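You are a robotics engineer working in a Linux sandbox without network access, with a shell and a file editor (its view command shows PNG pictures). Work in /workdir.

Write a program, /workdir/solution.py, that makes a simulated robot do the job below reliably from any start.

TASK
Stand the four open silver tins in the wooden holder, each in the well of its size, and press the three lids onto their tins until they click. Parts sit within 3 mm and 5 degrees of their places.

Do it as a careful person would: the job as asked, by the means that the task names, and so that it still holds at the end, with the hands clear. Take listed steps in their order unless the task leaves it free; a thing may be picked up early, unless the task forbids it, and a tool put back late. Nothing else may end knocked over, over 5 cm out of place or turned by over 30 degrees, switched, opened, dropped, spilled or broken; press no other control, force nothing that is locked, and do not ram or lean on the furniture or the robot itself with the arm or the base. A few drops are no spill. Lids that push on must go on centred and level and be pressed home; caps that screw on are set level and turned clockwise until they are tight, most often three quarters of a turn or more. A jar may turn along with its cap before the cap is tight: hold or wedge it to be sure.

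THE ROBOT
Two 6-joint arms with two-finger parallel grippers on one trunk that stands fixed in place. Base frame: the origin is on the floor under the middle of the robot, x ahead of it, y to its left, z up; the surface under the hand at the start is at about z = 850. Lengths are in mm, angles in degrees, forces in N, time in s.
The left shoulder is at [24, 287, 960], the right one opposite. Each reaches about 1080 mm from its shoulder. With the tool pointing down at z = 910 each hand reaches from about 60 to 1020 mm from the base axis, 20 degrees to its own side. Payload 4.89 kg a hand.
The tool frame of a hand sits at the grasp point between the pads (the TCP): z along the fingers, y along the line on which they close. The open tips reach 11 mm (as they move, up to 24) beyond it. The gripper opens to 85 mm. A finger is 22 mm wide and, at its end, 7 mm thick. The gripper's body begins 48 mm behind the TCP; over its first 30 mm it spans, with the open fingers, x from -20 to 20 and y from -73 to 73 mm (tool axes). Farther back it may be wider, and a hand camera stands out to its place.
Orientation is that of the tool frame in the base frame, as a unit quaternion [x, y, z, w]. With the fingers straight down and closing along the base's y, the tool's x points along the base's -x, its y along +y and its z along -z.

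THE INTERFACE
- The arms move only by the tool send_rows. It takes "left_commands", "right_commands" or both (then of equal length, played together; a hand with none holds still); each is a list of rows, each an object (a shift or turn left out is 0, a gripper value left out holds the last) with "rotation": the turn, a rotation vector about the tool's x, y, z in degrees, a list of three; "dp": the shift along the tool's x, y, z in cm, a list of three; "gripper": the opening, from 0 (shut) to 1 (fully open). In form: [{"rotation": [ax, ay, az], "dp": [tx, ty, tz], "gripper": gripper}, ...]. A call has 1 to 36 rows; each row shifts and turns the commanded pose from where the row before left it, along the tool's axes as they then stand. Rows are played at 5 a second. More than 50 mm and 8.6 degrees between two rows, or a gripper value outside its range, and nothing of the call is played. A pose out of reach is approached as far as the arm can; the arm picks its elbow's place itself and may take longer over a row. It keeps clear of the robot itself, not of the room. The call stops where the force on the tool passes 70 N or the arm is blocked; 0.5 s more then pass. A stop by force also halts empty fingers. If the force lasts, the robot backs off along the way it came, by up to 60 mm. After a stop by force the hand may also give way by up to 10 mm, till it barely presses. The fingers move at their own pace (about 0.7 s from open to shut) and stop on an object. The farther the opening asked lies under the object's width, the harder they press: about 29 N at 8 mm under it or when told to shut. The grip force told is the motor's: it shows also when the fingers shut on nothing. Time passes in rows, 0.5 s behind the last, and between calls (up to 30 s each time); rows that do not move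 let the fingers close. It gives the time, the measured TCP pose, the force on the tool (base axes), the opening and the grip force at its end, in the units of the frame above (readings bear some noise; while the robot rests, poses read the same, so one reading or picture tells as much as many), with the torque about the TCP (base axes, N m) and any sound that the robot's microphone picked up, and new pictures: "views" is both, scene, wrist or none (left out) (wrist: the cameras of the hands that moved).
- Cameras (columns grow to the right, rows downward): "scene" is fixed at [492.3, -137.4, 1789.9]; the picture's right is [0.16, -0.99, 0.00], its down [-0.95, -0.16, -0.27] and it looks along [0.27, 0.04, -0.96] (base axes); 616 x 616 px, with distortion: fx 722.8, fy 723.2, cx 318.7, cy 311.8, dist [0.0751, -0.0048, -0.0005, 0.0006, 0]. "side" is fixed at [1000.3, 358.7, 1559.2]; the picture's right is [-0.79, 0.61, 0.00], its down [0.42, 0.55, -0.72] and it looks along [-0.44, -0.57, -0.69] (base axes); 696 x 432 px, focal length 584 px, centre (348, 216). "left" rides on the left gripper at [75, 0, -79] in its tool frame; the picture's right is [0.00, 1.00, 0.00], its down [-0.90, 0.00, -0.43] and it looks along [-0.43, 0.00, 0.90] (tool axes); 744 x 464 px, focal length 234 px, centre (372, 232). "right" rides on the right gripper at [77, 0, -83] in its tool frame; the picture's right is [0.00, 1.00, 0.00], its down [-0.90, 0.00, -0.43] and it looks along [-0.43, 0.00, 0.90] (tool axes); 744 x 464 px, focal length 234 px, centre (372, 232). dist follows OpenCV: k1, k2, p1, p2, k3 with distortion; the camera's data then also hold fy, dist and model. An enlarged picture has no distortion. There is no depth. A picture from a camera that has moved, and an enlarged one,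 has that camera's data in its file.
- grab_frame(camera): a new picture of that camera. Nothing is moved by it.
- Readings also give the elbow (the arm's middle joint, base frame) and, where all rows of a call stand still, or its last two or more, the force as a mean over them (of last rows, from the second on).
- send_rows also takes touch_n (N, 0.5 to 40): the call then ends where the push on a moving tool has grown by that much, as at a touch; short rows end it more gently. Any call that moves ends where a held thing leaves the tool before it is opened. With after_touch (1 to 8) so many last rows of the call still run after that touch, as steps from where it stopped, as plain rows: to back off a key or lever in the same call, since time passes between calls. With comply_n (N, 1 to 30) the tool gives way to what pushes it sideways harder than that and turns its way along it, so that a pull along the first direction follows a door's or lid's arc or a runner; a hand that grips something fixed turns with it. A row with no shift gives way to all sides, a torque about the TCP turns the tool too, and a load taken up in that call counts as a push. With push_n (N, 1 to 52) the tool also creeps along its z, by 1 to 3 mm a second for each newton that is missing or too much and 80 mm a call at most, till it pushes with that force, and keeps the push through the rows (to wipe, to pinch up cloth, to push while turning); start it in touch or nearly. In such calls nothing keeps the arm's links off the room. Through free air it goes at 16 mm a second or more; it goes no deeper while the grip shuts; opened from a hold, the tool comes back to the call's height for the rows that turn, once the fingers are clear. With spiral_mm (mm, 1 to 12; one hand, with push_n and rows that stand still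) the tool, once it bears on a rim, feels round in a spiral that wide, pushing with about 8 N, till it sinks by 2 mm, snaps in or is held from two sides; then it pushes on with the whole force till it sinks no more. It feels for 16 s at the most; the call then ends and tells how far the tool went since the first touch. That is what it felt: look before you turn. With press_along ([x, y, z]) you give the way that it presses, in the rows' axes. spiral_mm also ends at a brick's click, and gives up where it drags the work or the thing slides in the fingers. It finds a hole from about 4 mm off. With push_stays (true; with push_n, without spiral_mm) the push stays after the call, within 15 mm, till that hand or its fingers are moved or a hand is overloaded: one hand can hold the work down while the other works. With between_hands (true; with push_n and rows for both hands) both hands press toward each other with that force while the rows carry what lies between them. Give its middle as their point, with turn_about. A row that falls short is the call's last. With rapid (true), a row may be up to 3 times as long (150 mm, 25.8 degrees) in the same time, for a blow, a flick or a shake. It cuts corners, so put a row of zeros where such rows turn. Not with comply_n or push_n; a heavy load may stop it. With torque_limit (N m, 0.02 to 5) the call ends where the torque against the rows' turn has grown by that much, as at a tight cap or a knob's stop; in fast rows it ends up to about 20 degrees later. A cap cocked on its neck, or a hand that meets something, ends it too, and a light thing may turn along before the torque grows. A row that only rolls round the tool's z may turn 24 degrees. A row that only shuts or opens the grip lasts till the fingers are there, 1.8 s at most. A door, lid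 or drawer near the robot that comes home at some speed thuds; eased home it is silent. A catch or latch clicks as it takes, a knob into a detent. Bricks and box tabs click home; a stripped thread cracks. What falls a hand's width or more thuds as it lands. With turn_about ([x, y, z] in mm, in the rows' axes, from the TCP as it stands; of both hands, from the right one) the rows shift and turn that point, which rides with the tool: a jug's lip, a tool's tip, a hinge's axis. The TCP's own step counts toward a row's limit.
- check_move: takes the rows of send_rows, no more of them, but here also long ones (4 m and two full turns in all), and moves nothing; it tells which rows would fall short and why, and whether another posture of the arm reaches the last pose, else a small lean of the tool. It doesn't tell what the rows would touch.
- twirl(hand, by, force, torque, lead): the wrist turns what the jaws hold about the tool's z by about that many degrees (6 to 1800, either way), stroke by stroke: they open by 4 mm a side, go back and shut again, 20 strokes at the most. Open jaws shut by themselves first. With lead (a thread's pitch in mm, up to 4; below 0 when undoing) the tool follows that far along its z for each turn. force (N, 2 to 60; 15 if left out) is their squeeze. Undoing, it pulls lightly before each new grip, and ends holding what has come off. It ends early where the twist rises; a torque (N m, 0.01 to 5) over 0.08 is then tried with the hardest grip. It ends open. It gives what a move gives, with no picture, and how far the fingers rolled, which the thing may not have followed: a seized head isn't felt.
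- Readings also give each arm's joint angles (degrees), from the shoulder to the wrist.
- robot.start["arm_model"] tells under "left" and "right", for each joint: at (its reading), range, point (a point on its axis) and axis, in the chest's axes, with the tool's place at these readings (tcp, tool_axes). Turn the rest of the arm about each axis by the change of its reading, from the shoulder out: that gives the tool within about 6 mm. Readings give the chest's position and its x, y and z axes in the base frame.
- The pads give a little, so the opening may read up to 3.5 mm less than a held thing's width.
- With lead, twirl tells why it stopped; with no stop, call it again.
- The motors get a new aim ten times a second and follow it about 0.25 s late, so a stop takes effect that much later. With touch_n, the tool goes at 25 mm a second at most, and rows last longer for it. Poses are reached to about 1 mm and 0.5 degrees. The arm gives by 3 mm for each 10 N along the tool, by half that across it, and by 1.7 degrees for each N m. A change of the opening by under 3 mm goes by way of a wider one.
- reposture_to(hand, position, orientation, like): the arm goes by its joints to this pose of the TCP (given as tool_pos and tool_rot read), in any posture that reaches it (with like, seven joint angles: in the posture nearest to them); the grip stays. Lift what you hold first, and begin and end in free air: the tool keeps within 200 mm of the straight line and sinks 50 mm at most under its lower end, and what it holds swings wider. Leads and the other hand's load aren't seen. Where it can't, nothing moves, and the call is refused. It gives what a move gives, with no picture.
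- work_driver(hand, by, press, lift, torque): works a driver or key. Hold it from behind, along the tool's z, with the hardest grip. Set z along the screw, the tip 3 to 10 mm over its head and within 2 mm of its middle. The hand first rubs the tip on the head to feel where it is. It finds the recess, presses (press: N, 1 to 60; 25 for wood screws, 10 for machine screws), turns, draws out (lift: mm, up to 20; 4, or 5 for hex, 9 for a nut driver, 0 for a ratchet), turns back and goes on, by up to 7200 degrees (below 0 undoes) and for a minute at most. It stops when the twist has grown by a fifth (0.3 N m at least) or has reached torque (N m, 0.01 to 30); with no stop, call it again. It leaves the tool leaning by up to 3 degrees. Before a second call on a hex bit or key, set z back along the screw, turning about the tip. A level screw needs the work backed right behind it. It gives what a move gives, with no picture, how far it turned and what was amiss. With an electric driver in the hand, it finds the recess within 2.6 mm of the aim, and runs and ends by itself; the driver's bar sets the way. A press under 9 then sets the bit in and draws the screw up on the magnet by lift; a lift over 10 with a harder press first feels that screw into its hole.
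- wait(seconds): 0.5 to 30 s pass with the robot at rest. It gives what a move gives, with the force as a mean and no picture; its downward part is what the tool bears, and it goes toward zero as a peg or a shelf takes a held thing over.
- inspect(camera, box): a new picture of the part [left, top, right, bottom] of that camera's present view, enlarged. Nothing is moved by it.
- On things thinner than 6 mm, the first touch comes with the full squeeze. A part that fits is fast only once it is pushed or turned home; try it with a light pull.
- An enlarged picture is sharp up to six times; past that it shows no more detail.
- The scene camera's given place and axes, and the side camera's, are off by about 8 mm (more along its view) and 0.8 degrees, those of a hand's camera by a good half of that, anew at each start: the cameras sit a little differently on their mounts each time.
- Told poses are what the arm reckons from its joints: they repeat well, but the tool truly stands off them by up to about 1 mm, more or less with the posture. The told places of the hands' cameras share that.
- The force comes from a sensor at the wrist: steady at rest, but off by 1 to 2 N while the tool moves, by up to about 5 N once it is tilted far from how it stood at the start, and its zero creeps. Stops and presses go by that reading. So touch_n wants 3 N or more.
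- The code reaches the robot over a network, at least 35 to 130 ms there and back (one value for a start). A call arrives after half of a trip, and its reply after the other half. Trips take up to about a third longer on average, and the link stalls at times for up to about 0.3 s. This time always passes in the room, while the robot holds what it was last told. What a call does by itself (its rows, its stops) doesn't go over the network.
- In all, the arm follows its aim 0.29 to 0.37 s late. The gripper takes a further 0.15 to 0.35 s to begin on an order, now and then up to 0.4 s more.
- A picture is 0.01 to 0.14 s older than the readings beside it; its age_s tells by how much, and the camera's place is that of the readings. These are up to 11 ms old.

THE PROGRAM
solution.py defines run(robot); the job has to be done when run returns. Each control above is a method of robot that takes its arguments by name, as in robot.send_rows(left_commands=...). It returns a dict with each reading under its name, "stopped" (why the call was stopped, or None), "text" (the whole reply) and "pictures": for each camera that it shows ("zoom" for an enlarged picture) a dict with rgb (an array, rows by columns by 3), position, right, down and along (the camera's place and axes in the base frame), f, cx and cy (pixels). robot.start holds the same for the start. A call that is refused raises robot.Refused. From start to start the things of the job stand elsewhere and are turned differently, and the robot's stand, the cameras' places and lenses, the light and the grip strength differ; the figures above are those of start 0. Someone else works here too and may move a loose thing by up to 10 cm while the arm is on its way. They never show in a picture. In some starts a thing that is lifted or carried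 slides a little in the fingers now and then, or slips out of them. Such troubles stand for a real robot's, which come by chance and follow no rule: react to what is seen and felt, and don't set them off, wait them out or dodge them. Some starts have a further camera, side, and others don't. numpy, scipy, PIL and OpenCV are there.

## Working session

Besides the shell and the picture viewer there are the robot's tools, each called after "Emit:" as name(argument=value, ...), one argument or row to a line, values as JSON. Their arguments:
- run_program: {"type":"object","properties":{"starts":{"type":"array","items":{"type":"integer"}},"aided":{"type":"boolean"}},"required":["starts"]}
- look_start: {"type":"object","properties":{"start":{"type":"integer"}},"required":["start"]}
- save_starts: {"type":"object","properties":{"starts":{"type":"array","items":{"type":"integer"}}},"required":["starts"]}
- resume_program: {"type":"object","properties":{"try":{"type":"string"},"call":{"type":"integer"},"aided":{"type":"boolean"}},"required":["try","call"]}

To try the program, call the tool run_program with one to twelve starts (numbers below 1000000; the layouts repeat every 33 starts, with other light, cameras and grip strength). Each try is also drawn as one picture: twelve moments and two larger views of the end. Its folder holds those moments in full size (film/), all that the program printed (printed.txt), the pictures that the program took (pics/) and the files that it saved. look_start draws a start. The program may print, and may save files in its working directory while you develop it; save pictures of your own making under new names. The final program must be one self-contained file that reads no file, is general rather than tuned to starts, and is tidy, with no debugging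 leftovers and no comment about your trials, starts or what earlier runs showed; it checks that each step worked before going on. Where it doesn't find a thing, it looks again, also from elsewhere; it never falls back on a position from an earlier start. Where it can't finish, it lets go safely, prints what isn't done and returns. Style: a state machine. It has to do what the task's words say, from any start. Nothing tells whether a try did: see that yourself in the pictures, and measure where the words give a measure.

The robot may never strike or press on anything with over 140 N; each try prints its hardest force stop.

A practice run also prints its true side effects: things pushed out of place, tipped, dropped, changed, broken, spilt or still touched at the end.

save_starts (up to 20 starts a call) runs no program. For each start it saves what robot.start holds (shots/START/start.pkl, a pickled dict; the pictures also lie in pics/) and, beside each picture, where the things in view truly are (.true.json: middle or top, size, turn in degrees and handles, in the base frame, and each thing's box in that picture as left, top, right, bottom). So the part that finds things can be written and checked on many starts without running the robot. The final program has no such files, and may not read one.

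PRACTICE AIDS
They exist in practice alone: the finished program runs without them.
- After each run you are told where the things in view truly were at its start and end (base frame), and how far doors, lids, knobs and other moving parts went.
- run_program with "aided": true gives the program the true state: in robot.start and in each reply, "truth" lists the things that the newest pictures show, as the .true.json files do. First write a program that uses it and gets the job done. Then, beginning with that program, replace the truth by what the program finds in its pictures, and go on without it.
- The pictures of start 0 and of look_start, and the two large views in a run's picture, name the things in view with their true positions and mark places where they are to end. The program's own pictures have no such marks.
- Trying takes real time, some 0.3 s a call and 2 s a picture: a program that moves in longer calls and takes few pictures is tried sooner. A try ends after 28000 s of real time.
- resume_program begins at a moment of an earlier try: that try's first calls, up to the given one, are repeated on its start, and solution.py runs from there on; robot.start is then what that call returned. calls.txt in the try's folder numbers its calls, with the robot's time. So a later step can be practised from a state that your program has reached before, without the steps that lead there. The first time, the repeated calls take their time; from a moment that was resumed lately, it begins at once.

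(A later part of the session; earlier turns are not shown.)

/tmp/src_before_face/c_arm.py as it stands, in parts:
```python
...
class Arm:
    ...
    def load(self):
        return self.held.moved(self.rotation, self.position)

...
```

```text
truly, at the start (base frame, mm): tiny silver tin middle [754.0, -89.0, 873.0], turned -116.0 degrees; small silver tin middle [928.0, -131.0, 873.0], turned 11.0 degrees; silver disc tin middle [833.0, -123.0, 871.0], turned -93.0 degrees; large silver tin middle [902.0, -229.0, 874.0], turned -35.0 degrees; tiny silver lid middle [717.0, 5.0, 855.0], turned -90.0 degrees; small silver lid middle [761.0, 66.0, 855.0], turned -80.0 degrees; large silver lid middle [738.0, 139.0, 855.0], turned -98.0 degrees; pick-up magnet middle [740.0, 220.0, 872.0], turned -90.0 degrees; kitchen scale tare button middle [764.0, 295.0, 869.0], slid to -0.0 (shut 0.0, open 2.0); glass bowl middle [783.0, -326.0, 890.0], turned -93.0 degrees; small binder clip jaw middle [782.0, -331.0, 874.0], turned to -0.0 degrees (shut 0.0, open 38.0); small binder clip lever middle [786.0, -336.0, 879.0], turned to -0.0 degrees (shut 0.0, open 160.0); small binder clip middle [781.0, -330.0, 872.0], turned -113.0 degrees; small binder clip lever middle [786.0, -336.0, 876.0], turned to -0.0 degrees (shut 0.0, open 160.0); small binder clip jaw middle [802.0, -341.0, 879.0], turned to -0.0 degrees (shut 0.0, open 38.0); small binder clip middle [802.0, -341.0, 877.0], turned 73.0 degrees
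truly, at the end (base frame, mm): tiny silver tin middle [840.0, 131.0, 874.0], turned -96.0 degrees; small silver tin middle [840.0, 58.0, 874.0], turned 22.0 degrees; silver disc tin middle [911.0, 132.0, 873.0], turned -73.0 degrees; large silver tin middle [911.0, 59.0, 876.0], turned 5.0 degrees; tiny silver lid middle [840.0, 131.0, 881.0], turned -79.0 degrees; small silver lid middle [840.0, 58.0, 881.0], turned -70.0 degrees; large silver lid middle [911.0, 59.0, 884.0], turned -118.0 degrees; cell tester spring contact middle [736.0, 555.0, 869.0], slid to -0.0 (shut 0.0, open 1.0); glass bowl middle [783.0, -326.0, 890.0], turned -93.0 degrees; kitchen scale tare button middle [764.0, 295.0, 869.0], slid to -0.0 (shut 0.0, open 2.0); cell tester middle [769.0, 525.0, 862.0], turned -90.0 degrees; cell tester test button middle [790.0, 494.0, 876.0], slid to -0.0 (shut 0.0, open 5.0); small binder clip lever middle [786.0, -336.0, 879.0], turned to -0.0 degrees (shut 0.0, open 160.0); small binder clip jaw middle [782.0, -331.0, 874.0], turned to -0.0 degrees (shut 0.0, open 38.0); small binder clip middle [781.0, -330.0, 872.0], turned -113.0 degrees; small binder clip lever middle [786.0, -336.0, 876.0], turned to -0.0 degrees (shut 0.0, open 160.0)
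truly, parts that move: kitchen scale tare button slides from 0 (shut) to 2 (open) mm: -0 at the start, -0 to -0 on the way, -0 at the end; small binder clip jaw turns from 0 (shut) to 38 (open) degrees: -0 at the start, -0 to -0 on the way, -0 at the end; small binder clip lever turns from 0 (shut) to 160 (open) degrees: -0 at the start, -0 to -0 on the way, -0 at the end; small binder clip lever turns from 0 (shut) to 160 (open) degrees: -0 at the start, -0 to -0 on the way, -0 at the end; small binder clip jaw turns from 0 (shut) to 38 (open) degrees: -0 at the start, -0 to -0 on the way, -0 at the end; small binder clip jaw turns from 0 (shut) to 38 (open) degrees: -0 at the start, -0 to -0 on the way, -0 at the end; cell tester test button slides from 0 (shut) to 5 (open) mm: -0 at the start, -0 to -0 on the way, -0 at the end; cell tester spring contact slides from 0 (shut) to 1 (open) mm: -0 at the start, -0 to -0 on the way, -0 at the end
pick (large lid): the fingers hold something 0 mm wide
All four tins stand in their wells, and the lids are on.

start 137: the program ran to its end; ended at 332 s after 212 calls; force stops 0; side effects: none; picture: runs/026_start137/film.png
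truly, at the start (base frame, mm): tiny silver tin middle [756.0, -286.0, 873.0], turned 44.0 degrees; small silver tin middle [930.0, -167.0, 873.0], turned 149.0 degrees; silver disc tin middle [843.0, -192.0, 871.0], turned -147.0 degrees; large silver tin middle [911.0, -324.0, 874.0], turned 75.0 degrees; tiny silver lid middle [740.0, -55.0, 855.0], turned -90.0 degrees; small silver lid middle [753.0, 19.0, 855.0], turned -75.0 degrees; large silver lid middle [733.0, 104.0, 855.0], turned -86.0 degrees; pick-up magnet middle [740.0, 170.0, 872.0], turned -90.0 degrees; glass bowl middle [799.0, -384.0, 890.0], turned -90.0 degrees
truly, at the end (base frame, mm): tiny silver tin middle [843.0, 81.0, 874.0], turned 94.0 degrees; small silver tin middle [842.0, 9.0, 874.0], turned 158.0 degrees; silver disc tin middle [912.0, 82.0, 873.0], turned -136.0 degrees; large silver tin middle [913.0, 9.0, 876.0], turned 96.0 degrees; tiny silver lid middle [843.0, 81.0, 881.0], turned -71.0 degrees; small silver lid middle [842.0, 9.0, 881.0], turned -55.0 degrees; large silver lid middle [913.0, 9.0, 884.0], turned -35.0 degrees; cell tester middle [769.0, 475.0, 862.0], turned -90.0 degrees; cell tester test button middle [790.0, 444.0, 876.0], slid to -0.0 (shut 0.0, open 5.0); aa battery middle [737.0, 600.0, 857.0], turned -82.0 degrees; glass bowl middle [799.0, -384.0, 890.0], turned -90.0 degrees; small binder clip jaw middle [798.0, -389.0, 874.0], turned to -0.0 degrees (shut 0.0, open 38.0); small binder clip lever middle [802.0, -394.0, 879.0], turned to -0.0 degrees (shut 0.0, open 160.0)
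truly, parts that move: small binder clip jaw turns from 0 (shut) to 38 (open) degrees: -0 at the start, -0 to -0 on the way, -0 at the end; small binder clip lever turns from 0 (shut) to 160 (open) degrees: -0 at the start, -0 to -0 on the way, -0 at the end; small binder clip jaw turns from 0 (shut) to 38 (open) degrees: -0 at the start, -0 to -0 on the way, -0 at the end; small binder clip jaw turns from 0 (shut) to 38 (open) degrees: -0 at the start, -0 to -0 on the way, -0 at the end; kitchen scale tare button slides from 0 (shut) to 2 (open) mm: -0 at the start, -0 to -0 on the way, -0 at the end; cell tester test button slides from 0 (shut) to 5 (open) mm: -0 at the start, -0 to -0 on the way, -0 at the end; bend of the ribbon cable turns from -80 (shut) to 80 (open) degrees: 0 at the start, 0 to 0 on the way, 0 at the end; small binder clip lever turns from 0 (shut) to 160 (open) degrees: -0 at the start, -0 to -0 on the way, -0 at the end
All four tins stand in their wells, and the lids are on.

start 138: the program ran to its end; ended at 352 s after 212 calls; force stops 0; side effects: none; picture: runs/026_start138/film.png
truly, at the start (base frame, mm): tiny silver tin middle [759.0, -167.0, 873.0], turned 136.0 degrees; small silver tin middle [920.0, -165.0, 873.0], turned -90.0 degrees; silver disc tin middle [837.0, -178.0, 871.0], turned -90.0 degrees; large silver tin middle [885.0, -265.0, 874.0], turned -90.0 degrees; tiny silver lid middle [740.0, -55.0, 855.0], turned -90.0 degrees; small silver lid middle [730.0, 3.0, 855.0], turned -72.0 degrees; large silver lid middle [757.0, 89.0, 855.0], turned -97.0 degrees; glass bowl middle [799.0, -384.0, 890.0], turned -90.0 degrees; small binder clip lever middle [802.0, -394.0, 879.0], turned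 to -0.0 degrees (shut 0.0, open 160.0); small binder clip jaw middle [798.0, -389.0, 874.0], turned to -0.0 degrees (shut 0.0, open 38.0); small binder clip lever middle [802.0, -393.0, 876.0], turned to -0.0 degrees (shut 0.0, open 160.0); small binder clip middle [798.0, -388.0, 872.0], turned -109.0 degrees; pick-up magnet middle [740.0, 170.0, 872.0], turned -90.0 degrees; small binder clip jaw middle [819.0, -397.0, 879.0], turned to -0.0 degrees (shut 0.0, open 38.0); small binder clip middle [819.0, -397.0, 877.0], turned 77.0 degrees; kitchen scale tare button middle [764.0, 245.0, 869.0], slid to -0.0 (shut 0.0, open 2.0)
truly, at the end (base frame, mm): tiny silver tin middle [840.0, 81.0, 874.0], turned 156.0 degrees; small silver tin middle [839.0, 8.0, 874.0], turned -80.0 degrees; silver disc tin middle [912.0, 81.0, 873.0], turned -70.0 degrees; large silver tin middle [912.0, 8.0, 876.0], turned -69.0 degrees; tiny silver lid middle [840.0, 81.0, 881.0], turned -70.0 degrees; small silver lid middle [839.0, 8.0, 881.0], turned -72.0 degrees; large silver lid middle [912.0, 8.0, 884.0], turned -117.0 degrees; cell tester middle [769.0, 475.0, 862.0], turned -90.0 degrees; aa battery middle [737.0, 600.0, 857.0], turned -82.0 degrees; glass bowl middle [799.0, -384.0, 890.0], turned -90.0 degrees; small binder clip jaw middle [798.0, -389.0, 874.0], turned to -0.0 degrees (shut 0.0, open 38.0); small binder clip middle [798.0, -388.0, 872.0], turned -109.0 degrees; small binder clip lever middle [802.0, -394.0, 879.0], turned to -0.0 degrees (shut 0.0, open 160.0); small binder clip lever middle [802.0, -393.0, 876.0], turned to -0.0 degrees (shut 0.0, open 160.0)
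truly, parts that move: small binder clip lever turns from 0 (shut) to 160 (open) degrees: -0 at the start, -0 to -0 on the way, -0 at the end; small binder clip jaw turns from 0 (shut) to 38 (open) degrees: -0 at the start, -0 to -0 on the way, -0 at the end; small binder clip lever turns from 0 (shut) to 160 (open) degrees: -0 at the start, -0 to -0 on the way, -0 at the end; small binder clip jaw turns from 0 (shut) to 38 (open) degrees: -0 at the start, -0 to -0 on the way, -0 at the end; kitchen scale tare button slides from 0 (shut) to 2 (open) mm: -0 at the start, -0 to -0 on the way, -0 at the end; small binder clip jaw turns from 0 (shut) to 38 (open) degrees: -0 at the start, -0 to -0 on the way, -0 at the end; small binder clip lever turns from 0 (shut) to 160 (open) degrees: -0 at the start, -0 to -0 on the way, -0 at the end; bend of the ribbon cable turns from -80 (shut) to 80 (open) degrees: 0 at the start, 0 to 0 on the way, 0 at the end
All four tins stand in their wells, and the lids are on.

start 139: the program ran to its end; ended at 383 s after 226 calls; force stops 0; side effects: none; picture: runs/026_start139/film.png
truly, at the start (base frame, mm): tiny silver tin middle [659.0, -216.0, 873.0], turned 16.0 degrees; small silver tin middle [820.0, -165.0, 873.0], turned -90.0 degrees; silver disc tin middle [722.0, -144.0, 871.0], turned -126.0 degrees; large silver tin middle [785.0, -265.0, 874.0], turned -90.0 degrees; tiny silver lid middle [640.0, -55.0, 855.0], turned -90.0 degrees; small silver lid middle [625.0, 19.0, 855.0], turned 18.0 degrees; large silver lid middle [644.0, 98.0, 855.0], turned -94.0 degrees; pick-up magnet middle [640.0, 170.0, 872.0], turned -90.0 degrees; kitchen scale tare button middle [664.0, 245.0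, 869.0], slid to -0.0 (shut 0.0, open 2.0); kitchen scale middle [750.0, 300.0, 859.0], turned -90.0 degrees; glass bowl middle [699.0, -384.0, 890.0], turned -90.0 degrees; wooden disc holder middle [775.0, 45.0, 861.0], turned -90.0 degrees; small binder clip lever middle [702.0, -394.0, 879.0], turned to -0.0 degrees (shut 0.0, open 160.0); small binder clip jaw middle [698.0, -389.0, 874.0], turned to -0.0 degrees (shut 0.0, open 38.0); small binder clip middle [698.0, -388.0, 872.0], turned -109.0 degrees; small binder clip lever middle [702.0, -393.0, 876.0], turned to -0.0 degrees (shut 0.0, open 160.0)
truly, at the end (base frame, mm): tiny silver tin middle [739.0, 81.0, 874.0], turned 37.0 degrees; small silver tin middle [739.0, 8.0, 874.0], turned -81.0 degrees; silver disc tin middle [810.0, 82.0, 873.0], turned -117.0 degrees; large silver tin middle [811.0, 8.0, 876.0], turned -56.0 degrees; tiny silver lid middle [739.0, 81.0, 881.0], turned -39.0 degrees; small silver lid middle [739.0, 8.0, 881.0], turned 38.0 degrees; large silver lid middle [811.0, 8.0, 884.0], turned -74.0 degrees; cell tester spring contact middle [636.0, 505.0, 869.0], slid to -0.0 (shut 0.0, open 1.0); cell tester middle [669.0, 475.0, 862.0], turned -90.0 degrees; cell tester test button middle [690.0, 444.0, 876.0], slid to -0.0 (shut 0.0, open 5.0); glass bowl middle [699.0, -384.0, 890.0], turned -90.0 degrees; small binder clip lever middle [702.0, -394.0, 879.0], turned to -0.0 degrees (shut 0.0, open 160.0); small binder clip jaw middle [698.0, -389.0, 874.0], turned to -0.0 degrees (shut 0.0, open 38.0); small binder clip middle [698.0, -388.0, 872.0], turned -109.0 degrees; small binder clip lever middle [702.0, -393.0, 876.0], turned to -0.0 degrees (shut 0.0, open 160.0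); aa battery middle [637.0, 600.0, 857.0], turned -82.0 degrees
truly, parts that move: kitchen scale tare button slides from 0 (shut) to 2 (open) mm: -0 at the start, -0 to -0 on the way, -0 at the end; small binder clip lever turns from 0 (shut) to 160 (open) degrees: -0 at the start, -0 to -0 on the way, -0 at the end; small binder clip jaw turns from 0 (shut) to 38 (open) degrees: -0 at the start, -0 to -0 on the way, -0 at the end; small binder clip lever turns from 0 (shut) to 160 (open) degrees: -0 at the start, -0 to -0 on the way, -0 at the end; small binder clip jaw turns from 0 (shut) to 38 (open) degrees: -0 at the start, -0 to -0 on the way, -0 at the end; small binder clip jaw turns from 0 (shut) to 38 (open) degrees: -0 at the start, -0 to -0 on the way, -0 at the end; cell tester test button slides from 0 (shut) to 5 (open) mm: -0 at the start, -0 to -0 on the way, -0 at the end; cell tester spring contact slides from 0 (shut) to 1 (open) mm: -0 at the start, -0 to -0 on the way, -0 at the end
All four tins stand in their wells, and the lids are on.

start 140: the program ran to its end; ended at 383 s after 229 calls; force stops 0; side effects: none; picture: runs/026_start140/film.png
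truly, at the start (base frame, mm): tiny silver tin middle [667.0, -135.0, 873.0], turned -52.0 degrees; small silver tin middle [838.0, -117.0, 873.0], turned -93.0 degrees; silver disc tin middle [763.0, -119.0, 871.0], turned -126.0 degrees; large silver tin middle [812.0, -210.0, 874.0], turned -50.0 degrees; tiny silver lid middle [690.0, 2.0, 855.0], turned 155.0 degrees; small silver lid middle [693.0, 73.0, 855.0], turned -89.0 degrees; large silver lid middle [671.0, 146.0, 855.0], turned 161.0 degrees; pick-up magnet middle [690.0, 220.0, 872.0], turned -90.0 degrees; glass bowl middle [706.0, -329.0, 890.0], turned -93.0 degrees; kitchen scale tare button middle [714.0, 295.0, 869.0], slid to -0.0 (shut 0.0, open 2.0); small binder clip jaw middle [705.0, -334.0, 874.0], turned to -0.0 degrees (shut 0.0, open 38.0); small binder clip lever middle [709.0, -339.0, 879.0], turned to -0.0 degrees (shut 0.0, open 160.0); small binder clip middle [705.0, -334.0, 872.0], turned -112.0 degrees; small binder clip lever middle [709.0, -339.0, 876.0], turned to -0.0 degrees (shut 0.0, open 160.0); small binder clip jaw middle [725.0, -344.0, 879.0], turned to -0.0 degrees (shut 0.0, open 38.0); small binder clip middle [725.0, -344.0, 877.0], turned 74.0 degrees
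truly, at the end (base frame, mm): tiny silver tin middle [791.0, 131.0, 874.0], turned -42.0 degrees; small silver tin middle [791.0, 58.0, 874.0], turned -83.0 degrees; silver disc tin middle [863.0, 132.0, 873.0], turned -114.0 degrees; large silver tin middle [863.0, 59.0, 876.0], turned -28.0 degrees; tiny silver lid middle [791.0, 131.0, 881.0], turned -145.0 degrees; small silver lid middle [791.0, 58.0, 881.0], turned -19.0 degrees; large silver lid middle [863.0, 59.0, 884.0], turned -160.0 degrees; glass bowl middle [706.0, -329.0, 890.0], turned -93.0 degrees; small binder clip lever middle [709.0, -339.0, 879.0], turned to -0.0 degrees (shut 0.0, open 160.0); small binder clip jaw middle [705.0, -334.0, 874.0], turned to -0.0 degrees (shut 0.0, open 38.0); small binder clip lever middle [709.0, -339.0, 876.0], turned to -0.0 degrees (shut 0.0, open 160.0); small binder clip middle [705.0, -334.0, 872.0], turned -112.0 degrees; small binder clip jaw middle [725.0, -344.0, 879.0], turned to -0.0 degrees (shut 0.0, open 38.0); small binder clip middle [725.0, -344.0, 877.0], turned 74.0 degrees; cell tester test button middle [740.0, 494.0, 876.0], slid to -0.0 (shut 0.0, open 5.0); cell tester middle [719.0, 525.0, 862.0], turned -90.0 degrees
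truly, parts that move: kitchen scale tare button slides from 0 (shut) to 2 (open) mm: -0 at the start, -0 to -0 on the way, -0 at the end; small binder clip jaw turns from 0 (shut) to 38 (open) degrees: -0 at the start, -0 to -0 on the way, -0 at the end; small binder clip lever turns from 0 (shut) to 160 (open) degrees: -0 at the start, -0 to -0 on the way, -0 at the end; small binder clip lever turns from 0 (shut) to 160 (open) degrees: -0 at the start, -0 to -0 on the way, -0 at the end; small binder clip jaw turns from 0 (shut) to 38 (open) degrees: -0 at the start, -0 to -0 on the way, -0 at the end; cell tester test button slides from 0 (shut) to 5 (open) mm: -0 at the start, -0 to -0 on the way, -0 at the end; small binder clip lever turns from 0 (shut) to 160 (open) degrees: -0 at the start, -0 to -0 on the way, -0 at the end; small binder clip lever turns from 0 (shut) to 160 (open) degrees: -0 at the start, -0 to -0 on the way, -0 at the end
seat (medium tin): it slipped out of the fingers
All four tins stand in their wells, and the lids are on.

start 141: the program ran to its end; ended at 429 s after 243 calls; force stops 0; side effects: none; picture: runs/026_start141/film.png
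truly, at the start (base frame, mm): tiny silver tin middle [725.0, -258.0, 863.0], turned 94.0 degrees; small silver tin middle [930.0, -137.0, 873.0], turned 78.0 degrees; silver disc tin middle [842.0, -157.0, 871.0], turned 93.0 degrees; large silver tin middle [901.0, -246.0, 874.0], turned -108.0 degrees; tiny silver lid middle [717.0, -61.0, 855.0], turned -95.0 degrees; small silver lid middle [759.0, 8.0, 855.0], turned -104.0 degrees; large silver lid middle [727.0, 104.0, 855.0], turned -82.0 degrees; pick-up magnet middle [740.0, 170.0, 872.0], turned -90.0 degrees; kitchen scale tare button middle [764.0, 245.0, 869.0], slid to -0.0 (shut 0.0, open 2.0); kitchen scale middle [850.0, 300.0, 859.0], turned -90.0 degrees; cell tester test button middle [790.0, 444.0, 876.0], slid to -0.0 (shut 0.0, open 5.0); cell tester spring contact middle [736.0, 505.0, 869.0], slid to -0.0 (shut 0.0, open 1.0); cell tester middle [769.0, 475.0, 862.0], turned -90.0 degrees; glass bowl middle [799.0, -384.0, 890.0], turned -90.0 degrees; small binder clip jaw middle [798.0, -389.0, 874.0], turned to -0.0 degrees (shut 0.0, open 38.0); small binder clip lever middle [802.0, -394.0, 879.0], turned to -0.0 degrees (shut 0.0, open 160.0)
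truly, at the end (base frame, mm): tiny silver tin middle [840.0, 80.0, 874.0], turned 84.0 degrees; small silver tin middle [840.0, 8.0, 874.0], turned 89.0 degrees; silver disc tin middle [912.0, 81.0, 873.0], turned 114.0 degrees; large silver tin middle [911.0, 8.0, 876.0], turned -78.0 degrees; tiny silver lid middle [840.0, 80.0, 881.0], turned -85.0 degrees; small silver lid middle [840.0, 8.0, 881.0], turned -114.0 degrees; large silver lid middle [911.0, 8.0, 884.0], turned -32.0 degrees; cell tester middle [769.0, 475.0, 862.0], turned -90.0 degrees; cell tester test button middle [790.0, 444.0, 876.0], slid to -0.0 (shut 0.0, open 5.0); aa battery middle [737.0, 600.0, 857.0], turned -82.0 degrees; glass bowl middle [799.0, -384.0, 890.0], turned -90.0 degrees; small binder clip jaw middle [798.0, -389.0, 874.0], turned to -0.0 degrees (shut 0.0, open 38.0); small binder clip middle [798.0, -389.0, 872.0], turned -109.0 degrees; small binder clip lever middle [802.0, -394.0, 879.0], turned to -0.0 degrees (shut 0.0, open 160.0); small binder clip lever middle [802.0, -394.0, 876.0], turned to -0.0 degrees (shut 0.0, open 160.0)
truly, parts that move: kitchen scale tare button slides from 0 (shut) to 2 (open) mm: -0 at the start, -0 to -0 on the way, -0 at the end; cell tester test button slides from 0 (shut) to 5 (open) mm: -0 at the start, -0 to -0 on the way, -0 at the end; cell tester spring contact slides from 0 (shut) to 1 (open) mm: -0 at the start, -0 to -0 on the way, -0 at the end; small binder clip jaw turns from 0 (shut) to 38 (open) degrees: -0 at the start, -0 to -0 on the way, -0 at the end; small binder clip lever turns from 0 (shut) to 160 (open) degrees: -0 at the start, -0 to -0 on the way, -0 at the end; small binder clip lever turns from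 0 (shut) to 160 (open) degrees: -0 at the start, -0 to -0 on the way, -0 at the end; small binder clip lever turns from 0 (shut) to 160 (open) degrees: -0 at the start, -0 to -0 on the way, -0 at the end; small binder clip jaw turns from 0 (shut) to 38 (open) degrees: -0 at the start, -0 to -0 on the way, -0 at the end
seat (medium tin): it slipped out of the fingers
All four tins stand in their wells, and the lids are on.

start 142: the program ran to its end; ended at 392 s after 230 calls; force stops 0; side effects: none; picture: runs/026_start142/film.png
truly, at the start (base frame, mm): tiny silver tin middle [781.0, -280.0, 873.0], turned -176.0 degrees; small silver tin middle [906.0, -134.0, 873.0], turned -137.0 degrees; silver disc tin middle [818.0, -158.0, 871.0], turned -113.0 degrees; large silver tin middle [917.0, -250.0, 874.0], turned -91.0 degrees; tiny silver lid middle [740.0, -55.0, 855.0], turned -90.0 degrees; small silver lid middle [730.0, 5.0, 855.0], turned -82.0 degrees; large silver lid middle [736.0, 106.0, 855.0], turned -77.0 degrees; pick-up magnet middle [740.0, 170.0, 872.0], turned -90.0 degrees; kitchen scale tare button middle [764.0, 245.0, 869.0], slid to -0.0 (shut 0.0, open 2.0); glass bowl middle [799.0, -384.0, 890.0], turned -90.0 degrees
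truly, at the end (base frame, mm): tiny silver tin middle [841.0, 83.0, 874.0], turned -165.0 degrees; small silver tin middle [840.0, 11.0, 874.0], turned -129.0 degrees; silver disc tin middle [912.0, 80.0, 873.0], turned -90.0 degrees; large silver tin middle [912.0, 8.0, 876.0], turned -71.0 degrees; tiny silver lid middle [841.0, 83.0, 881.0], turned -91.0 degrees; small silver lid middle [840.0, 11.0, 881.0], turned -82.0 degrees; large silver lid middle [912.0, 8.0, 884.0], turned -147.0 degrees; cell tester middle [769.0, 475.0, 862.0], turned -90.0 degrees; cell tester test button middle [790.0, 444.0, 876.0], slid to -0.0 (shut 0.0, open 5.0); aa battery middle [737.0, 600.0, 857.0], turned -82.0 degrees; glass bowl middle [799.0, -384.0, 890.0], turned -90.0 degrees; small binder clip jaw middle [798.0, -389.0, 874.0], turned to -0.0 degrees (shut 0.0, open 38.0); small binder clip lever middle [802.0, -394.0, 879.0], turned to -0.0 degrees (shut 0.0, open 160.0); small binder clip middle [798.0, -388.0, 872.0], turned -109.0 degrees; small binder clip lever middle [802.0, -393.0, 876.0], turned to -0.0 degrees (shut 0.0, open 160.0)
truly, parts that move: kitchen scale tare button slides from 0 (shut) to 2 (open) mm: -0 at the start, -0 to -0 on the way, -0 at the end; small binder clip jaw turns from 0 (shut) to 38 (open) degrees: -0 at the start, -0 to -0 on the way, -0 at the end; small binder clip lever turns from 0 (shut) to 160 (open) degrees: -0 at the start, -0 to -0 on the way, -0 at the end; small binder clip lever turns from 0 (shut) to 160 (open) degrees: -0 at the start, -0 to -0 on the way, -0 at the end; small binder clip jaw turns from 0 (shut) to 38 (open) degrees: -0 at the start, -0 to -0 on the way, -0 at the end; small binder clip jaw turns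 from 0 (shut) to 38 (open) degrees: -0 at the start, -0 to -0 on the way, -0 at the end; cell tester test button slides from 0 (shut) to 5 (open) mm: -0 at the start, -0 to -0 on the way, -0 at the end; small binder clip lever turns from 0 (shut) to 160 (open) degrees: -0 at the start, -0 to -0 on the way, -0 at the end
pick (tiny tin): the tiny tin isn't where it was expected
All four tins stand in their wells, and the lids are on.

start 143: the program ran to its end; ended at 508 s after 288 calls; force stops 0; side effects: none; picture: runs/026_start143/film.png
truly, at the start (base frame, mm): tiny silver tin middle [674.0, -278.0, 863.0], turned 93.0 degrees; small silver tin middle [876.0, -182.0, 873.0], turned 12.0 degrees; silver disc tin middle [777.0, -164.0, 871.0], turned 43.0 degrees; large silver tin middle [835.0, -265.0, 874.0], turned -90.0 degrees; tiny silver lid middle [677.0, -50.0, 855.0], turned -93.0 degrees; small silver lid middle [674.0, 9.0, 855.0], turned -122.0 degrees; large silver lid middle [686.0, 98.0, 855.0], turned -98.0 degrees; pick-up magnet middle [690.0, 170.0, 872.0], turned -90.0 degrees; kitchen scale tare button middle [714.0, 245.0, 869.0], slid to -0.0 (shut 0.0, open 2.0); glass bowl middle [749.0, -384.0, 890.0], turned -90.0 degrees; small binder clip lever middle [752.0, -394.0, 879.0], turned to -0.0 degrees (shut 0.0, open 160.0); small binder clip jaw middle [748.0, -389.0, 874.0], turned to -0.0 degrees (shut 0.0, open 38.0); small binder clip lever middle [752.0, -393.0, 876.0], turned to -0.0 degrees (shut 0.0, open 160.0); small binder clip middle [748.0, -388.0, 872.0], turned -109.0 degrees; small binder clip jaw middle [769.0, -397.0, 879.0], turned to -0.0 degrees (shut 0.0, open 38.0); small binder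 clip middle [769.0, -397.0, 877.0], turned 77.0 degrees
truly, at the end (base frame, mm): tiny silver tin middle [790.0, 82.0, 874.0], turned 120.0 degrees; small silver tin middle [791.0, 8.0, 874.0], turned 23.0 degrees; silver disc tin middle [861.0, 80.0, 873.0], turned -179.0 degrees; large silver tin middle [863.0, 10.0, 876.0], turned -50.0 degrees; tiny silver lid middle [790.0, 82.0, 881.0], turned -53.0 degrees; small silver lid middle [791.0, 8.0, 881.0], turned -82.0 degrees; large silver lid middle [863.0, 10.0, 884.0], turned -119.0 degrees; cell tester middle [719.0, 475.0, 862.0], turned -90.0 degrees; cell tester test button middle [740.0, 444.0, 876.0], slid to -0.0 (shut 0.0, open 5.0); glass bowl middle [749.0, -384.0, 890.0], turned -90.0 degrees; aa battery middle [687.0, 600.0, 857.0], turned -82.0 degrees; small binder clip jaw middle [748.0, -389.0, 874.0], turned to -0.0 degrees (shut 0.0, open 38.0); small binder clip lever middle [752.0, -394.0, 879.0], turned to -0.0 degrees (shut 0.0, open 160.0); small binder clip middle [748.0, -388.0, 872.0], turned -109.0 degrees; small binder clip lever middle [752.0, -393.0, 876.0], turned to -0.0 degrees (shut 0.0, open 160.0); kitchen scale tare button middle [714.0, 245.0, 869.0], slid to -0.0 (shut 0.0, open 2.0)
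truly, parts that move: kitchen scale tare button slides from 0 (shut) to 2 (open) mm: -0 at the start, -0 to -0 on the way, -0 at the end; small binder clip lever turns from 0 (shut) to 160 (open) degrees: -0 at the start, -0 to -0 on the way, -0 at the end; small binder clip jaw turns from 0 (shut) to 38 (open) degrees: -0 at the start, -0 to -0 on the way, -0 at the end; small binder clip lever turns from 0 (shut) to 160 (open) degrees: -0 at the start, -0 to -0 on the way, -0 at the end; small binder clip jaw turns from 0 (shut) to 38 (open) degrees: -0 at the start, -0 to -0 on the way, -0 at the end; cell tester test button slides from 0 (shut) to 5 (open) mm: -0 at the start, -0 to -0 on the way, -0 at the end; small binder clip jaw turns from 0 (shut) to 38 (open) degrees: -0 at the start, -0 to -0 on the way, -0 at the end; small binder clip lever turns from 0 (shut) to 160 (open) degrees: -0 at the start, -0 to -0 on the way, -0 at the end
seat (medium tin): it slipped out of the fingers
All four tins stand in their wells, and the lids are on.

start 144: the program ran to its end; ended at 519 s after 289 calls; force stops 0; side effects: none; picture: runs/026_start144/film.png
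truly, at the start (base frame, mm): tiny silver tin middle [712.0, -324.0, 863.0], turned -89.0 degrees; small silver tin middle [927.0, -219.0, 873.0], turned 33.0 degrees; silver disc tin middle [825.0, -190.0, 871.0], turned -90.0 degrees; large silver tin middle [892.0, -298.0, 874.0], turned -46.0 degrees; tiny silver lid middle [740.0, -105.0, 855.0], turned -90.0 degrees; small silver lid middle [726.0, -46.0, 855.0], turned 147.0 degrees; large silver lid middle [756.0, 37.0, 855.0], turned -88.0 degrees; pick-up magnet middle [740.0, 120.0, 872.0], turned -90.0 degrees; kitchen scale tare button middle [764.0, 195.0, 869.0], slid to -0.0 (shut 0.0, open 2.0); cell tester test button middle [790.0, 394.0, 876.0], slid to -0.0 (shut 0.0, open 5.0); kitchen scale middle [850.0, 250.0, 859.0], turned -90.0 degrees; cell tester spring contact middle [736.0, 455.0, 869.0], slid to -0.0 (shut 0.0, open 1.0); cell tester middle [769.0, 425.0, 862.0], turned -90.0 degrees; glass bowl middle [779.0, -424.0, 890.0], turned -93.0 degrees; small binder clip jaw middle [778.0, -429.0, 874.0], turned to -0.0 degrees (shut 0.0, open 38.0); small binder clip lever middle [782.0, -434.0, 879.0], turned to -0.0 degrees (shut 0.0, open 160.0)
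truly, at the end (base frame, mm): tiny silver tin middle [844.0, 32.0, 874.0], turned -79.0 degrees; small silver tin middle [839.0, -39.0, 874.0], turned 60.0 degrees; silver disc tin middle [914.0, 27.0, 873.0], turned -81.0 degrees; large silver tin middle [910.0, -46.0, 876.0], turned -6.0 degrees; tiny silver lid middle [844.0, 32.0, 881.0], turned -120.0 degrees; small silver lid middle [839.0, -39.0, 881.0], turned 117.0 degrees; large silver lid middle [910.0, -46.0, 884.0], turned -56.0 degrees; aa battery middle [737.0, 550.0, 857.0], turned -82.0 degrees; glass bowl middle [779.0, -424.0, 890.0], turned -93.0 degrees; small binder clip jaw middle [778.0, -429.0, 874.0], turned to -0.0 degrees (shut 0.0, open 38.0); small binder clip middle [778.0, -428.0, 872.0], turned -112.0 degrees; small binder clip lever middle [782.0, -434.0, 879.0], turned to -0.0 degrees (shut 0.0, open 160.0); cell tester middle [769.0, 425.0, 862.0], turned -90.0 degrees; small binder clip lever middle [782.0, -434.0, 876.0], turned to -0.0 degrees (shut 0.0, open 160.0); cell tester test button middle [790.0, 394.0, 876.0], slid to -0.0 (shut 0.0, open 5.0); small binder clip jaw middle [798.0, -438.0, 879.0], turned to -0.0 degrees (shut 0.0, open 38.0)
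truly, parts that move: kitchen scale tare button slides from 0 (shut) to 2 (open) mm: -0 at the start, -0 to -0 on the way, -0 at the end; cell tester test button slides from 0 (shut) to 5 (open) mm: -0 at the start, -0 to -0 on the way, -0 at the end; cell tester spring contact slides from 0 (shut) to 1 (open) mm: -0 at the start, -0 to -0 on the way, -0 at the end; small binder clip jaw turns from 0 (shut) to 38 (open) degrees: -0 at the start, -0 to -0 on the way, -0 at the end; small binder clip lever turns from 0 (shut) to 160 (open) degrees: -0 at the start, -0 to -0 on the way, -0 at the end; small binder clip lever turns from 0 (shut) to 160 (open) degrees: -0 at the start, -0 to -0 on the way, -0 at the end; small binder clip lever turns from 0 (shut) to 160 (open) degrees: -0 at the start, -0 to -0 on the way, -0 at the end; small binder clip jaw turns from 0 (shut) to 38 (open) degrees: -0 at the start, -0 to -0 on the way, -0 at the end
pick (small tin): the small tin isn't where it was expected
cap (large lid): it slipped out of the fingers
All four tins stand in their wells, and the lids are on.
```

```bash
cd /workdir && ls runs/026_start133 runs/026_start133/pics | head -30; head -c 1500 runs/026_start133/calls.txt; echo; for r in runs/0{16,17,18,19,25,26}_*; do grep -H "slipped\|turned in" $r/printed.txt; done | sed 's/runs.//; s/.printed.txt//'
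```

```text
runs/026_start133:
calls.txt
film
film.png
pics
printed.txt
solution.py

runs/026_start133/pics:
000_left.json
000_left.png
000_right.json
000_right.png
000_scene.json
000_scene.png
000_side.json
000_side.png
002_zoom.json
002_zoom.png
006_zoom.json
006_zoom.png
010_zoom.json
010_zoom.png
012_zoom.json
012_zoom.png
016_zoom.json
016_zoom.png
019_zoom.json
019_zoom.png
021_zoom.json
1 2.2 s send_rows
2 2.3 s inspect
3 4.5 s send_rows
4 6.8 s send_rows
5 6.9 s inspect
6 9.1 s send_rows
7 12.4 s send_rows
8 12.5 s inspect
9 14.1 s send_rows
10 14.2 s inspect
11 18.9 s send_rows
12 22.3 s send_rows
13 22.4 s inspect
14 24.0 s send_rows
15 24.1 s inspect
16 27.2 s send_rows
17 27.3 s inspect
18 28.9 s send_rows
19 29.0 s inspect
20 33.2 s send_rows
21 36.8 s send_rows
22 36.8 s inspect
23 38.4 s send_rows
24 38.5 s inspect
25 43.2 s send_rows
26 47.5 s send_rows
27 48.9 s send_rows
28 49.0 s inspect
29 50.5 s send_rows
30 53.5 s send_rows
31 55.3 s send_rows
32 55.3 s inspect
33 57.3 s send_rows
34 60.3 s send_rows
35 61.6 s send_rows
36 61.7 s inspect
37 62.2 s inspect
38 63.8 s send_rows
39 65.4 s send_rows
40 69.5 s send_rows
41 71.1 s send_rows
42 72.8 s send_rows
43 74.2 s send_rows
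44 76.2 s send_rows
45 76.3 s inspect
46 79.9 s send_rows
47 83.9 s send_rows
48 84.0 s inspect
49 85.8 s send_rows
50 85.8 s inspect
51 89.1 s send_rows
52 90.4 s send_rows
53 90.5 s inspect
54 92.2 s send_rows
55 95.2 s send_rows
56 96.7 s send_rows
57 96.8 s inspect
58 98.8 s send_rows
59 101.2 s send_rows
60 102.5 s send_rows
61 102.6 s inspect
62 103.1 s inspect
63 104.7 s send_rows
64 106.5 s send_rows
65 110.2 s send_rows
66 111.8 s send_rows
67 113.5 s send_rows
68 114.9 s send_rows
69 116.9 s send_rows
70 117.0 s inspect
71 119.0 s send_rows
72 119.1 s inspect
73 120.7 s send_rows
74 120.8 s inspect
75 125.6 s send_rows
76 130.0 s send_rows
77 131.4 s send_rows
78 1
016_start0:seat (tiny tin): it slipped out of the fingers
016_start32:seat (large tin): it slipped out of the fingers
016_start9:seat (medium tin): it slipped out of the fingers
017_start100:cap (tiny lid): it slipped out of the fingers
017_start100:set_down (tiny lid): it slipped out of the fingers
017_start103:seat (small tin): it slipped out of the fingers
017_start118:seat (small tin): it slipped out of the fingers
019_start1:set_down (large tin): it slipped out of the fingers
019_start1:set_down (large lid): it slipped out of the fingers
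019_start1:cap (small lid): it slipped out of the fingers
019_start1:set_down (tiny lid): it slipped out of the fingers
026_start133:seat (medium tin): it slipped out of the fingers
026_start134:seat (tiny tin): it slipped out of the fingers
026_start134:cap (tiny lid): it slipped out of the fingers
026_start140:seat (medium tin): it slipped out of the fingers
026_start141:seat (medium tin): it slipped out of the fingers
026_start143:seat (medium tin): it slipped out of the fingers
026_start144:cap (large lid): it slipped out of the fingers
```

```bash
cd /workdir; cat src/dev.py
```

```text
# ---- development logger
import pickle as _pk, traceback as _tb
np.set_printoptions(precision=1, suppress=True, linewidth=200)
_LOG=[]; _J=[None]; _TR={}
def _wrap_state(name):
    f=getattr(Job,name)
    def g(self):
        _J[0]=self; self._state=name
        print(f'== {name} {self.kind} t={getattr(self.robot,"_t",0)} n={getattr(self.robot,"_n",0)}')
        return f(self)
    setattr(Job,name,g)
for _s in State:
    if _s is not State.DONE: _wrap_state(_s.name.lower())
_look=Arm.look
def _look2(self,target,extent):
    v=_look(self,target,extent); pic=self._pic
    _LOG.append(dict(state=_J[0]._state,kind=str(_J[0].kind),hand=self.name,jpg=cv2.imencode('.png',pic['rgb'])[1],f=pic['f'],cx=pic['cx'],cy=pic['cy'],origin=v.origin,axes=v.axes,tint=self.table_tint,position=self.position,rotation=self.rotation,width=self.width,target=target,extent=extent,truth=dict(_TR),held=self.held and (self.held.centre,self.held.axis)))
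    print('   look',len(_LOG)-1,self.name,self.position)
    return v
Arm.look=_look2
_picture=Arm.picture
def _picture2(self,*a):
    self._pic=_picture(self,*a); return self._pic
Arm.picture=_picture2
_cal=Arm.calibrate
def _cal2(self):
    try: _cal(self); print('   cal',self.name,self.camera_at-CAMERA_AT,np.degrees(Rotation.from_matrix(CAMERA_AXES.T@self.camera_axes).as_rotvec()).round(2).tolist(),round(self.table_tint,2))
    except Setback as e: print('   cal failed',e); raise
    finally:
        pic=self._pic; _LOG.append(dict(state='cal',kind='',hand=self.name,jpg=cv2.imencode('.png',pic['rgb'])[1],f=pic['f'],cx=pic['cx'],cy=pic['cy']))
Arm.calibrate=_cal2
_fd=fit_disc
_tk=Arm.take
def _tk2(self,part,grasp):
    if part.centre[2]>1000: print('   handover',part.centre,'tilt %.1f'%part.tilt)
    _tk(self,part,grasp)
Arm.take=_tk2
def fit_disc(views,centre,radius,spans,*a,**k):
    d=_fd(views,centre,radius,spans,*a,**k)
    if len(views)==1: print('   disc',d and (d.centre-centre,'r %.2f/%.2f sh %.2f'%(d.radius,radius,d.share),d.centre))
    return d
_fh=fit_holder
def fit_holder(views,holder,spans):
    h=_fh(views,holder,spans); print('   holder',h and (h.centre,round(h.yaw,2))); return h
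_pm=plan_move
def plan_move(arms,part,goal,obs):
    p=_pm(arms,part,goal,obs); print('   plan',part.centre,'tilt %.0f brg %.0f'%(part.tilt,bearing(part.axis)),p and (p.arm.name,p.grasp.position,round(float(p.grasp.yaw)),round(float(p.grasp.lean)),p.release.position,round(float(p.release.yaw)),round(float(p.release.lean)),p.route.name,round(float(p.cost),1))); return p
_up=Scene.update
def _up2(self,views):
    _up(self,views); print('   scene',[(str(k),p.centre.round().astype(int).tolist(),round(p.tilt),round(float(p.misfit),1)) for k,p in self.parts().items()],'n',len(self.sightings),'bowls',[b[:2].tolist() for b in self.bowls])
Scene.update=_up2
_wt=way_to
def way_to(arm,target):
    w=_wt(arm,target)
    if len(w)>2: print('   bent way',[(p.position,round(float(p.yaw)),round(float(p.lean))) for p in w])
    return w
_sp=study_part
def study_part(views,kinds,place,others):
    p=_sp(views,kinds,place,others); print('   study',place,p and (str(p.kind),p.centre,round(p.tilt),round(bearing(p.axis)),round(float(p.misfit),2))); return p
_ft=Sighting.fitted
def _ft2(self,fit,kind,others):
    new=(fit,kind) not in self.fits; p=_ft(self,fit,kind,others)
    if new: print('   fit',fit.__name__,kind,self.place,p.centre,round(p.tilt),round(float(p.misfit),2))
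    return p
Sighting.fitted=_ft2
_rp=Arm.rim_patterns
def _rp2(self,shifts,tilts):
    p=_rp(self,shifts,tilts)
    if len(tilts)>1:
        c=p@_J[0].rim_pattern; print('   grip','zero %.2f'%c[0,len(shifts)//2],[(t,round(float(x.max()),2),shifts[x.argmax()][::2].tolist()) for t,x in zip(tilts.tolist(),c)][:3])
    return p
Arm.rim_patterns=_rp2
_START={'arm_model': {'left': {'point': [[60.0, 420.0, 0.0]]}, 'right': {'point': [[60.0, -420.0, 0.0]]}}, 'chest position': [0.0, 0.0, 960.0]}
class _Robot:
    def __init__(s,r):
        if 'arm_model' not in r.start or 'right' not in r.start.get('pictures',{}) or 'left' not in r.start['pictures']:
            r.start.update(_START); r.start['pictures']={h:dict(rgb=np.zeros((464,744,3)),f=234.) for h in('left','right')}
        s._r=r; s._n=0; s._t=0; s.start=r.start; s.Refused=r.Refused; s._note(r.start)
    def _note(s,res):
        for t in res.get('truth') or []: _TR[t['name']]=t
        s._t=res.get('clock',s._t)
    def inspect(s,**k):
        s._n+=1; res=s._r.inspect(**k); s._note(res); return res
    def send_rows(s,**k):
        s._n+=1; res=s._r.send_rows(**k); s._note(res); h='left' if 'left_commands' in k else 'right'
        rows=k[h+'_commands']; ex={a:b for a,b in k.items() if not a.endswith('commands') and a!='press_along'}
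        short=[(a,v) for a,v in res.items() if 'reach' in a or 'short' in a]
        if short: print('SHORT call',s._n,res[h+'_tool_pos'],str(short)[30:])
        if ex or res['stopped'] or res.get('heard') or 'dp' not in rows[0]:
            print('   call',s._n,h,ex,res[h+'_tool_pos'],'F',res[h+'_ft_force'],'w',res[h+'_width'],res.get('heard') or '',(res['stopped'] or '')[:60],[v for a,v in res.items() if 'went' in a])
        return res
_run=run
def run(robot):
    import io,contextlib,sys
    buf=io.StringIO(); r=_Robot(robot)
    try:
        with contextlib.redirect_stdout(buf): _run(r)
    except Exception: buf.write(_tb.format_exc())
    finally:
        _pk.dump(_LOG,open('log.pkl','wb')); open('dev.txt','w').write(buf.getvalue())
        print('\n'.join(l[:160] for l in buf.getvalue().split('\n') if l and not l.startswith(('==','   ')))[-700:],'t',r._t)
```

```bash
cd /workdir && cat runs/026_start133/pics/036_zoom.json 2>/dev/null | head -c 600; echo; python3 - <<'E'
import json,glob,numpy as np
for s in (133,140,141,143):
    print('==',s)
    calls={int(l.split()[0]):l.split()[1] for l in open(f'runs/026_start{s}/calls.txt')}
    out=[]
    for p in sorted(glob.glob(f'runs/026_start{s}/pics/*_zoom.json')):
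        n=int(p.split('/')[-1][:3]); j=json.load(open(p))
        if 68<n<150:
            pos=j.get('position') or j.get('camera',{}).get('position')
            out.append(f"{n}@{calls.get(n)}:{np.round(pos).astype(int).tolist()}")
    print(' '.join(out))
E
```

```text
== 133
72@119.1:[845, -115, 965] 77@131.4:[757, 33, 1010] 78@131.4:[757, 33, 1010] 88@145.5:[756, 23, 1026] 90@148.6:[753, -103, 1090] 92@150.3:[771, -183, 1092] 97@160.4:[753, -81, 1002] 102@169.2:[752, -81, 957] 107@177.4:[807, 166, 1132] 109@180.7:[779, 88, 1128] 111@183.6:[789, 74, 1070] 114@191.4:[755, -3, 1067] 117@193.2:[861, 88, 996] 122@202.8:[861, 89, 951] 127@212.0:[822, 146, 1010] 128@212.0:[822, 146, 1010] 137@226.4:[825, 146, 1030] 141@235.7:[816, -209, 1094] 143@238.8:[820, -294, 1094] 146@241.9:[793, -248, 987]
== 140
73@120.0:[762, -130, 979] 78@130.4:[719, 34, 1026] 79@131.9:[719, 34, 1026] 89@148.6:[719, 27, 1038] 91@150.3:[677, -97, 1094] 93@153.7:[696, -178, 1095] 98@160.3:[692, -79, 1022] 103@165.4:[691, -80, 977] 108@175.7:[783, 188, 1142] 110@178.3:[758, 108, 1140] 112@182.2:[786, 164, 1104] 115@187.2:[760, 83, 1102] 117@190.5:[776, 119, 1034] 122@198.6:[776, 120, 989] 126@205.0:[786, 145, 1025] 127@205.1:[786, 145, 1025] 136@223.2:[785, 147, 1036] 140@231.7:[729, -176, 1097] 142@233.4:[739, -260, 1097] 146@238.9:[722, -225, 1004]
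== 141
71@131.9:[493, 40, 969] 76@138.9:[762, 93, 1027] 77@139.1:[762, 93, 1027] 87@154.4:[765, 100, 1038] 91@163.2:[810, -117, 1078] 93@166.5:[831, -198, 1083] 97@170.4:[844, -153, 1015] 102@181.5:[845, -152, 970] 106@188.8:[759, -22, 1016] 107@190.8:[759, -22, 1016] 117@205.0:[763, -21, 1035] 119@208.3:[758, -128, 1094] 121@210.0:[774, -212, 1095] 126@220.9:[752, -107, 995] 131@227.5:[751, -106, 950] 135@234.6:[810, 99, 997] 136@234.7:[810, 99, 997] 142@243.4:[805, 150, 1128] 144@249.3:[777, 70, 1124] 146@252.6:[816, 147, 1085] 149@255.7:[790, 67, 1080]
== 143
70@124.8:[477, 37, 968] 75@133.9:[716, 106, 1027] 76@135.2:[716, 106, 1027] 86@147.8:[714, 104, 1039] 90@156.0:[792, -151, 1094] 92@159.0:[802, -234, 1096] 96@162.9:[799, -197, 1024] 101@174.6:[799, -197, 979] 105@181.2:[716, -16, 1026] 106@181.2:[716, -16, 1026] 116@193.7:[717, -20, 1038] 118@203.6:[692, -137, 1095] 120@204.9:[707, -220, 1094] 125@219.0:[700, -119, 1011] 130@229.6:[700, -119, 965] 134@238.0:[758, 97, 1136] 137@248.9:[733, 20, 1136] 139@252.1:[742, 17, 1081] 141@256.3:[701, -56, 1078] 146@262.9:[793, -81, 1032]
```

```bash
cd /workdir && python3 - <<'E'
import cv2,numpy as np
rows=[]
for s,ns in {133:(102,109,117,122),140:(103,110,117,122),141:(131,135,136,144),143:(130,137,141,146)}.items():
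    row=[]
    for n in ns:
        im=cv2.resize(cv2.imread(f'runs/026_start{s}/pics/{n:03d}_zoom.png'),(384,240),interpolation=cv2.INTER_AREA)
        cv2.putText(im,f'{s}:{n}',(3,18),0,.6,(0,255,255),2); row.append(im)
    rows.append(np.hstack(row))
cv2.imwrite('pics/a.png',np.vstack(rows))
E
```

```text
(no output)
```

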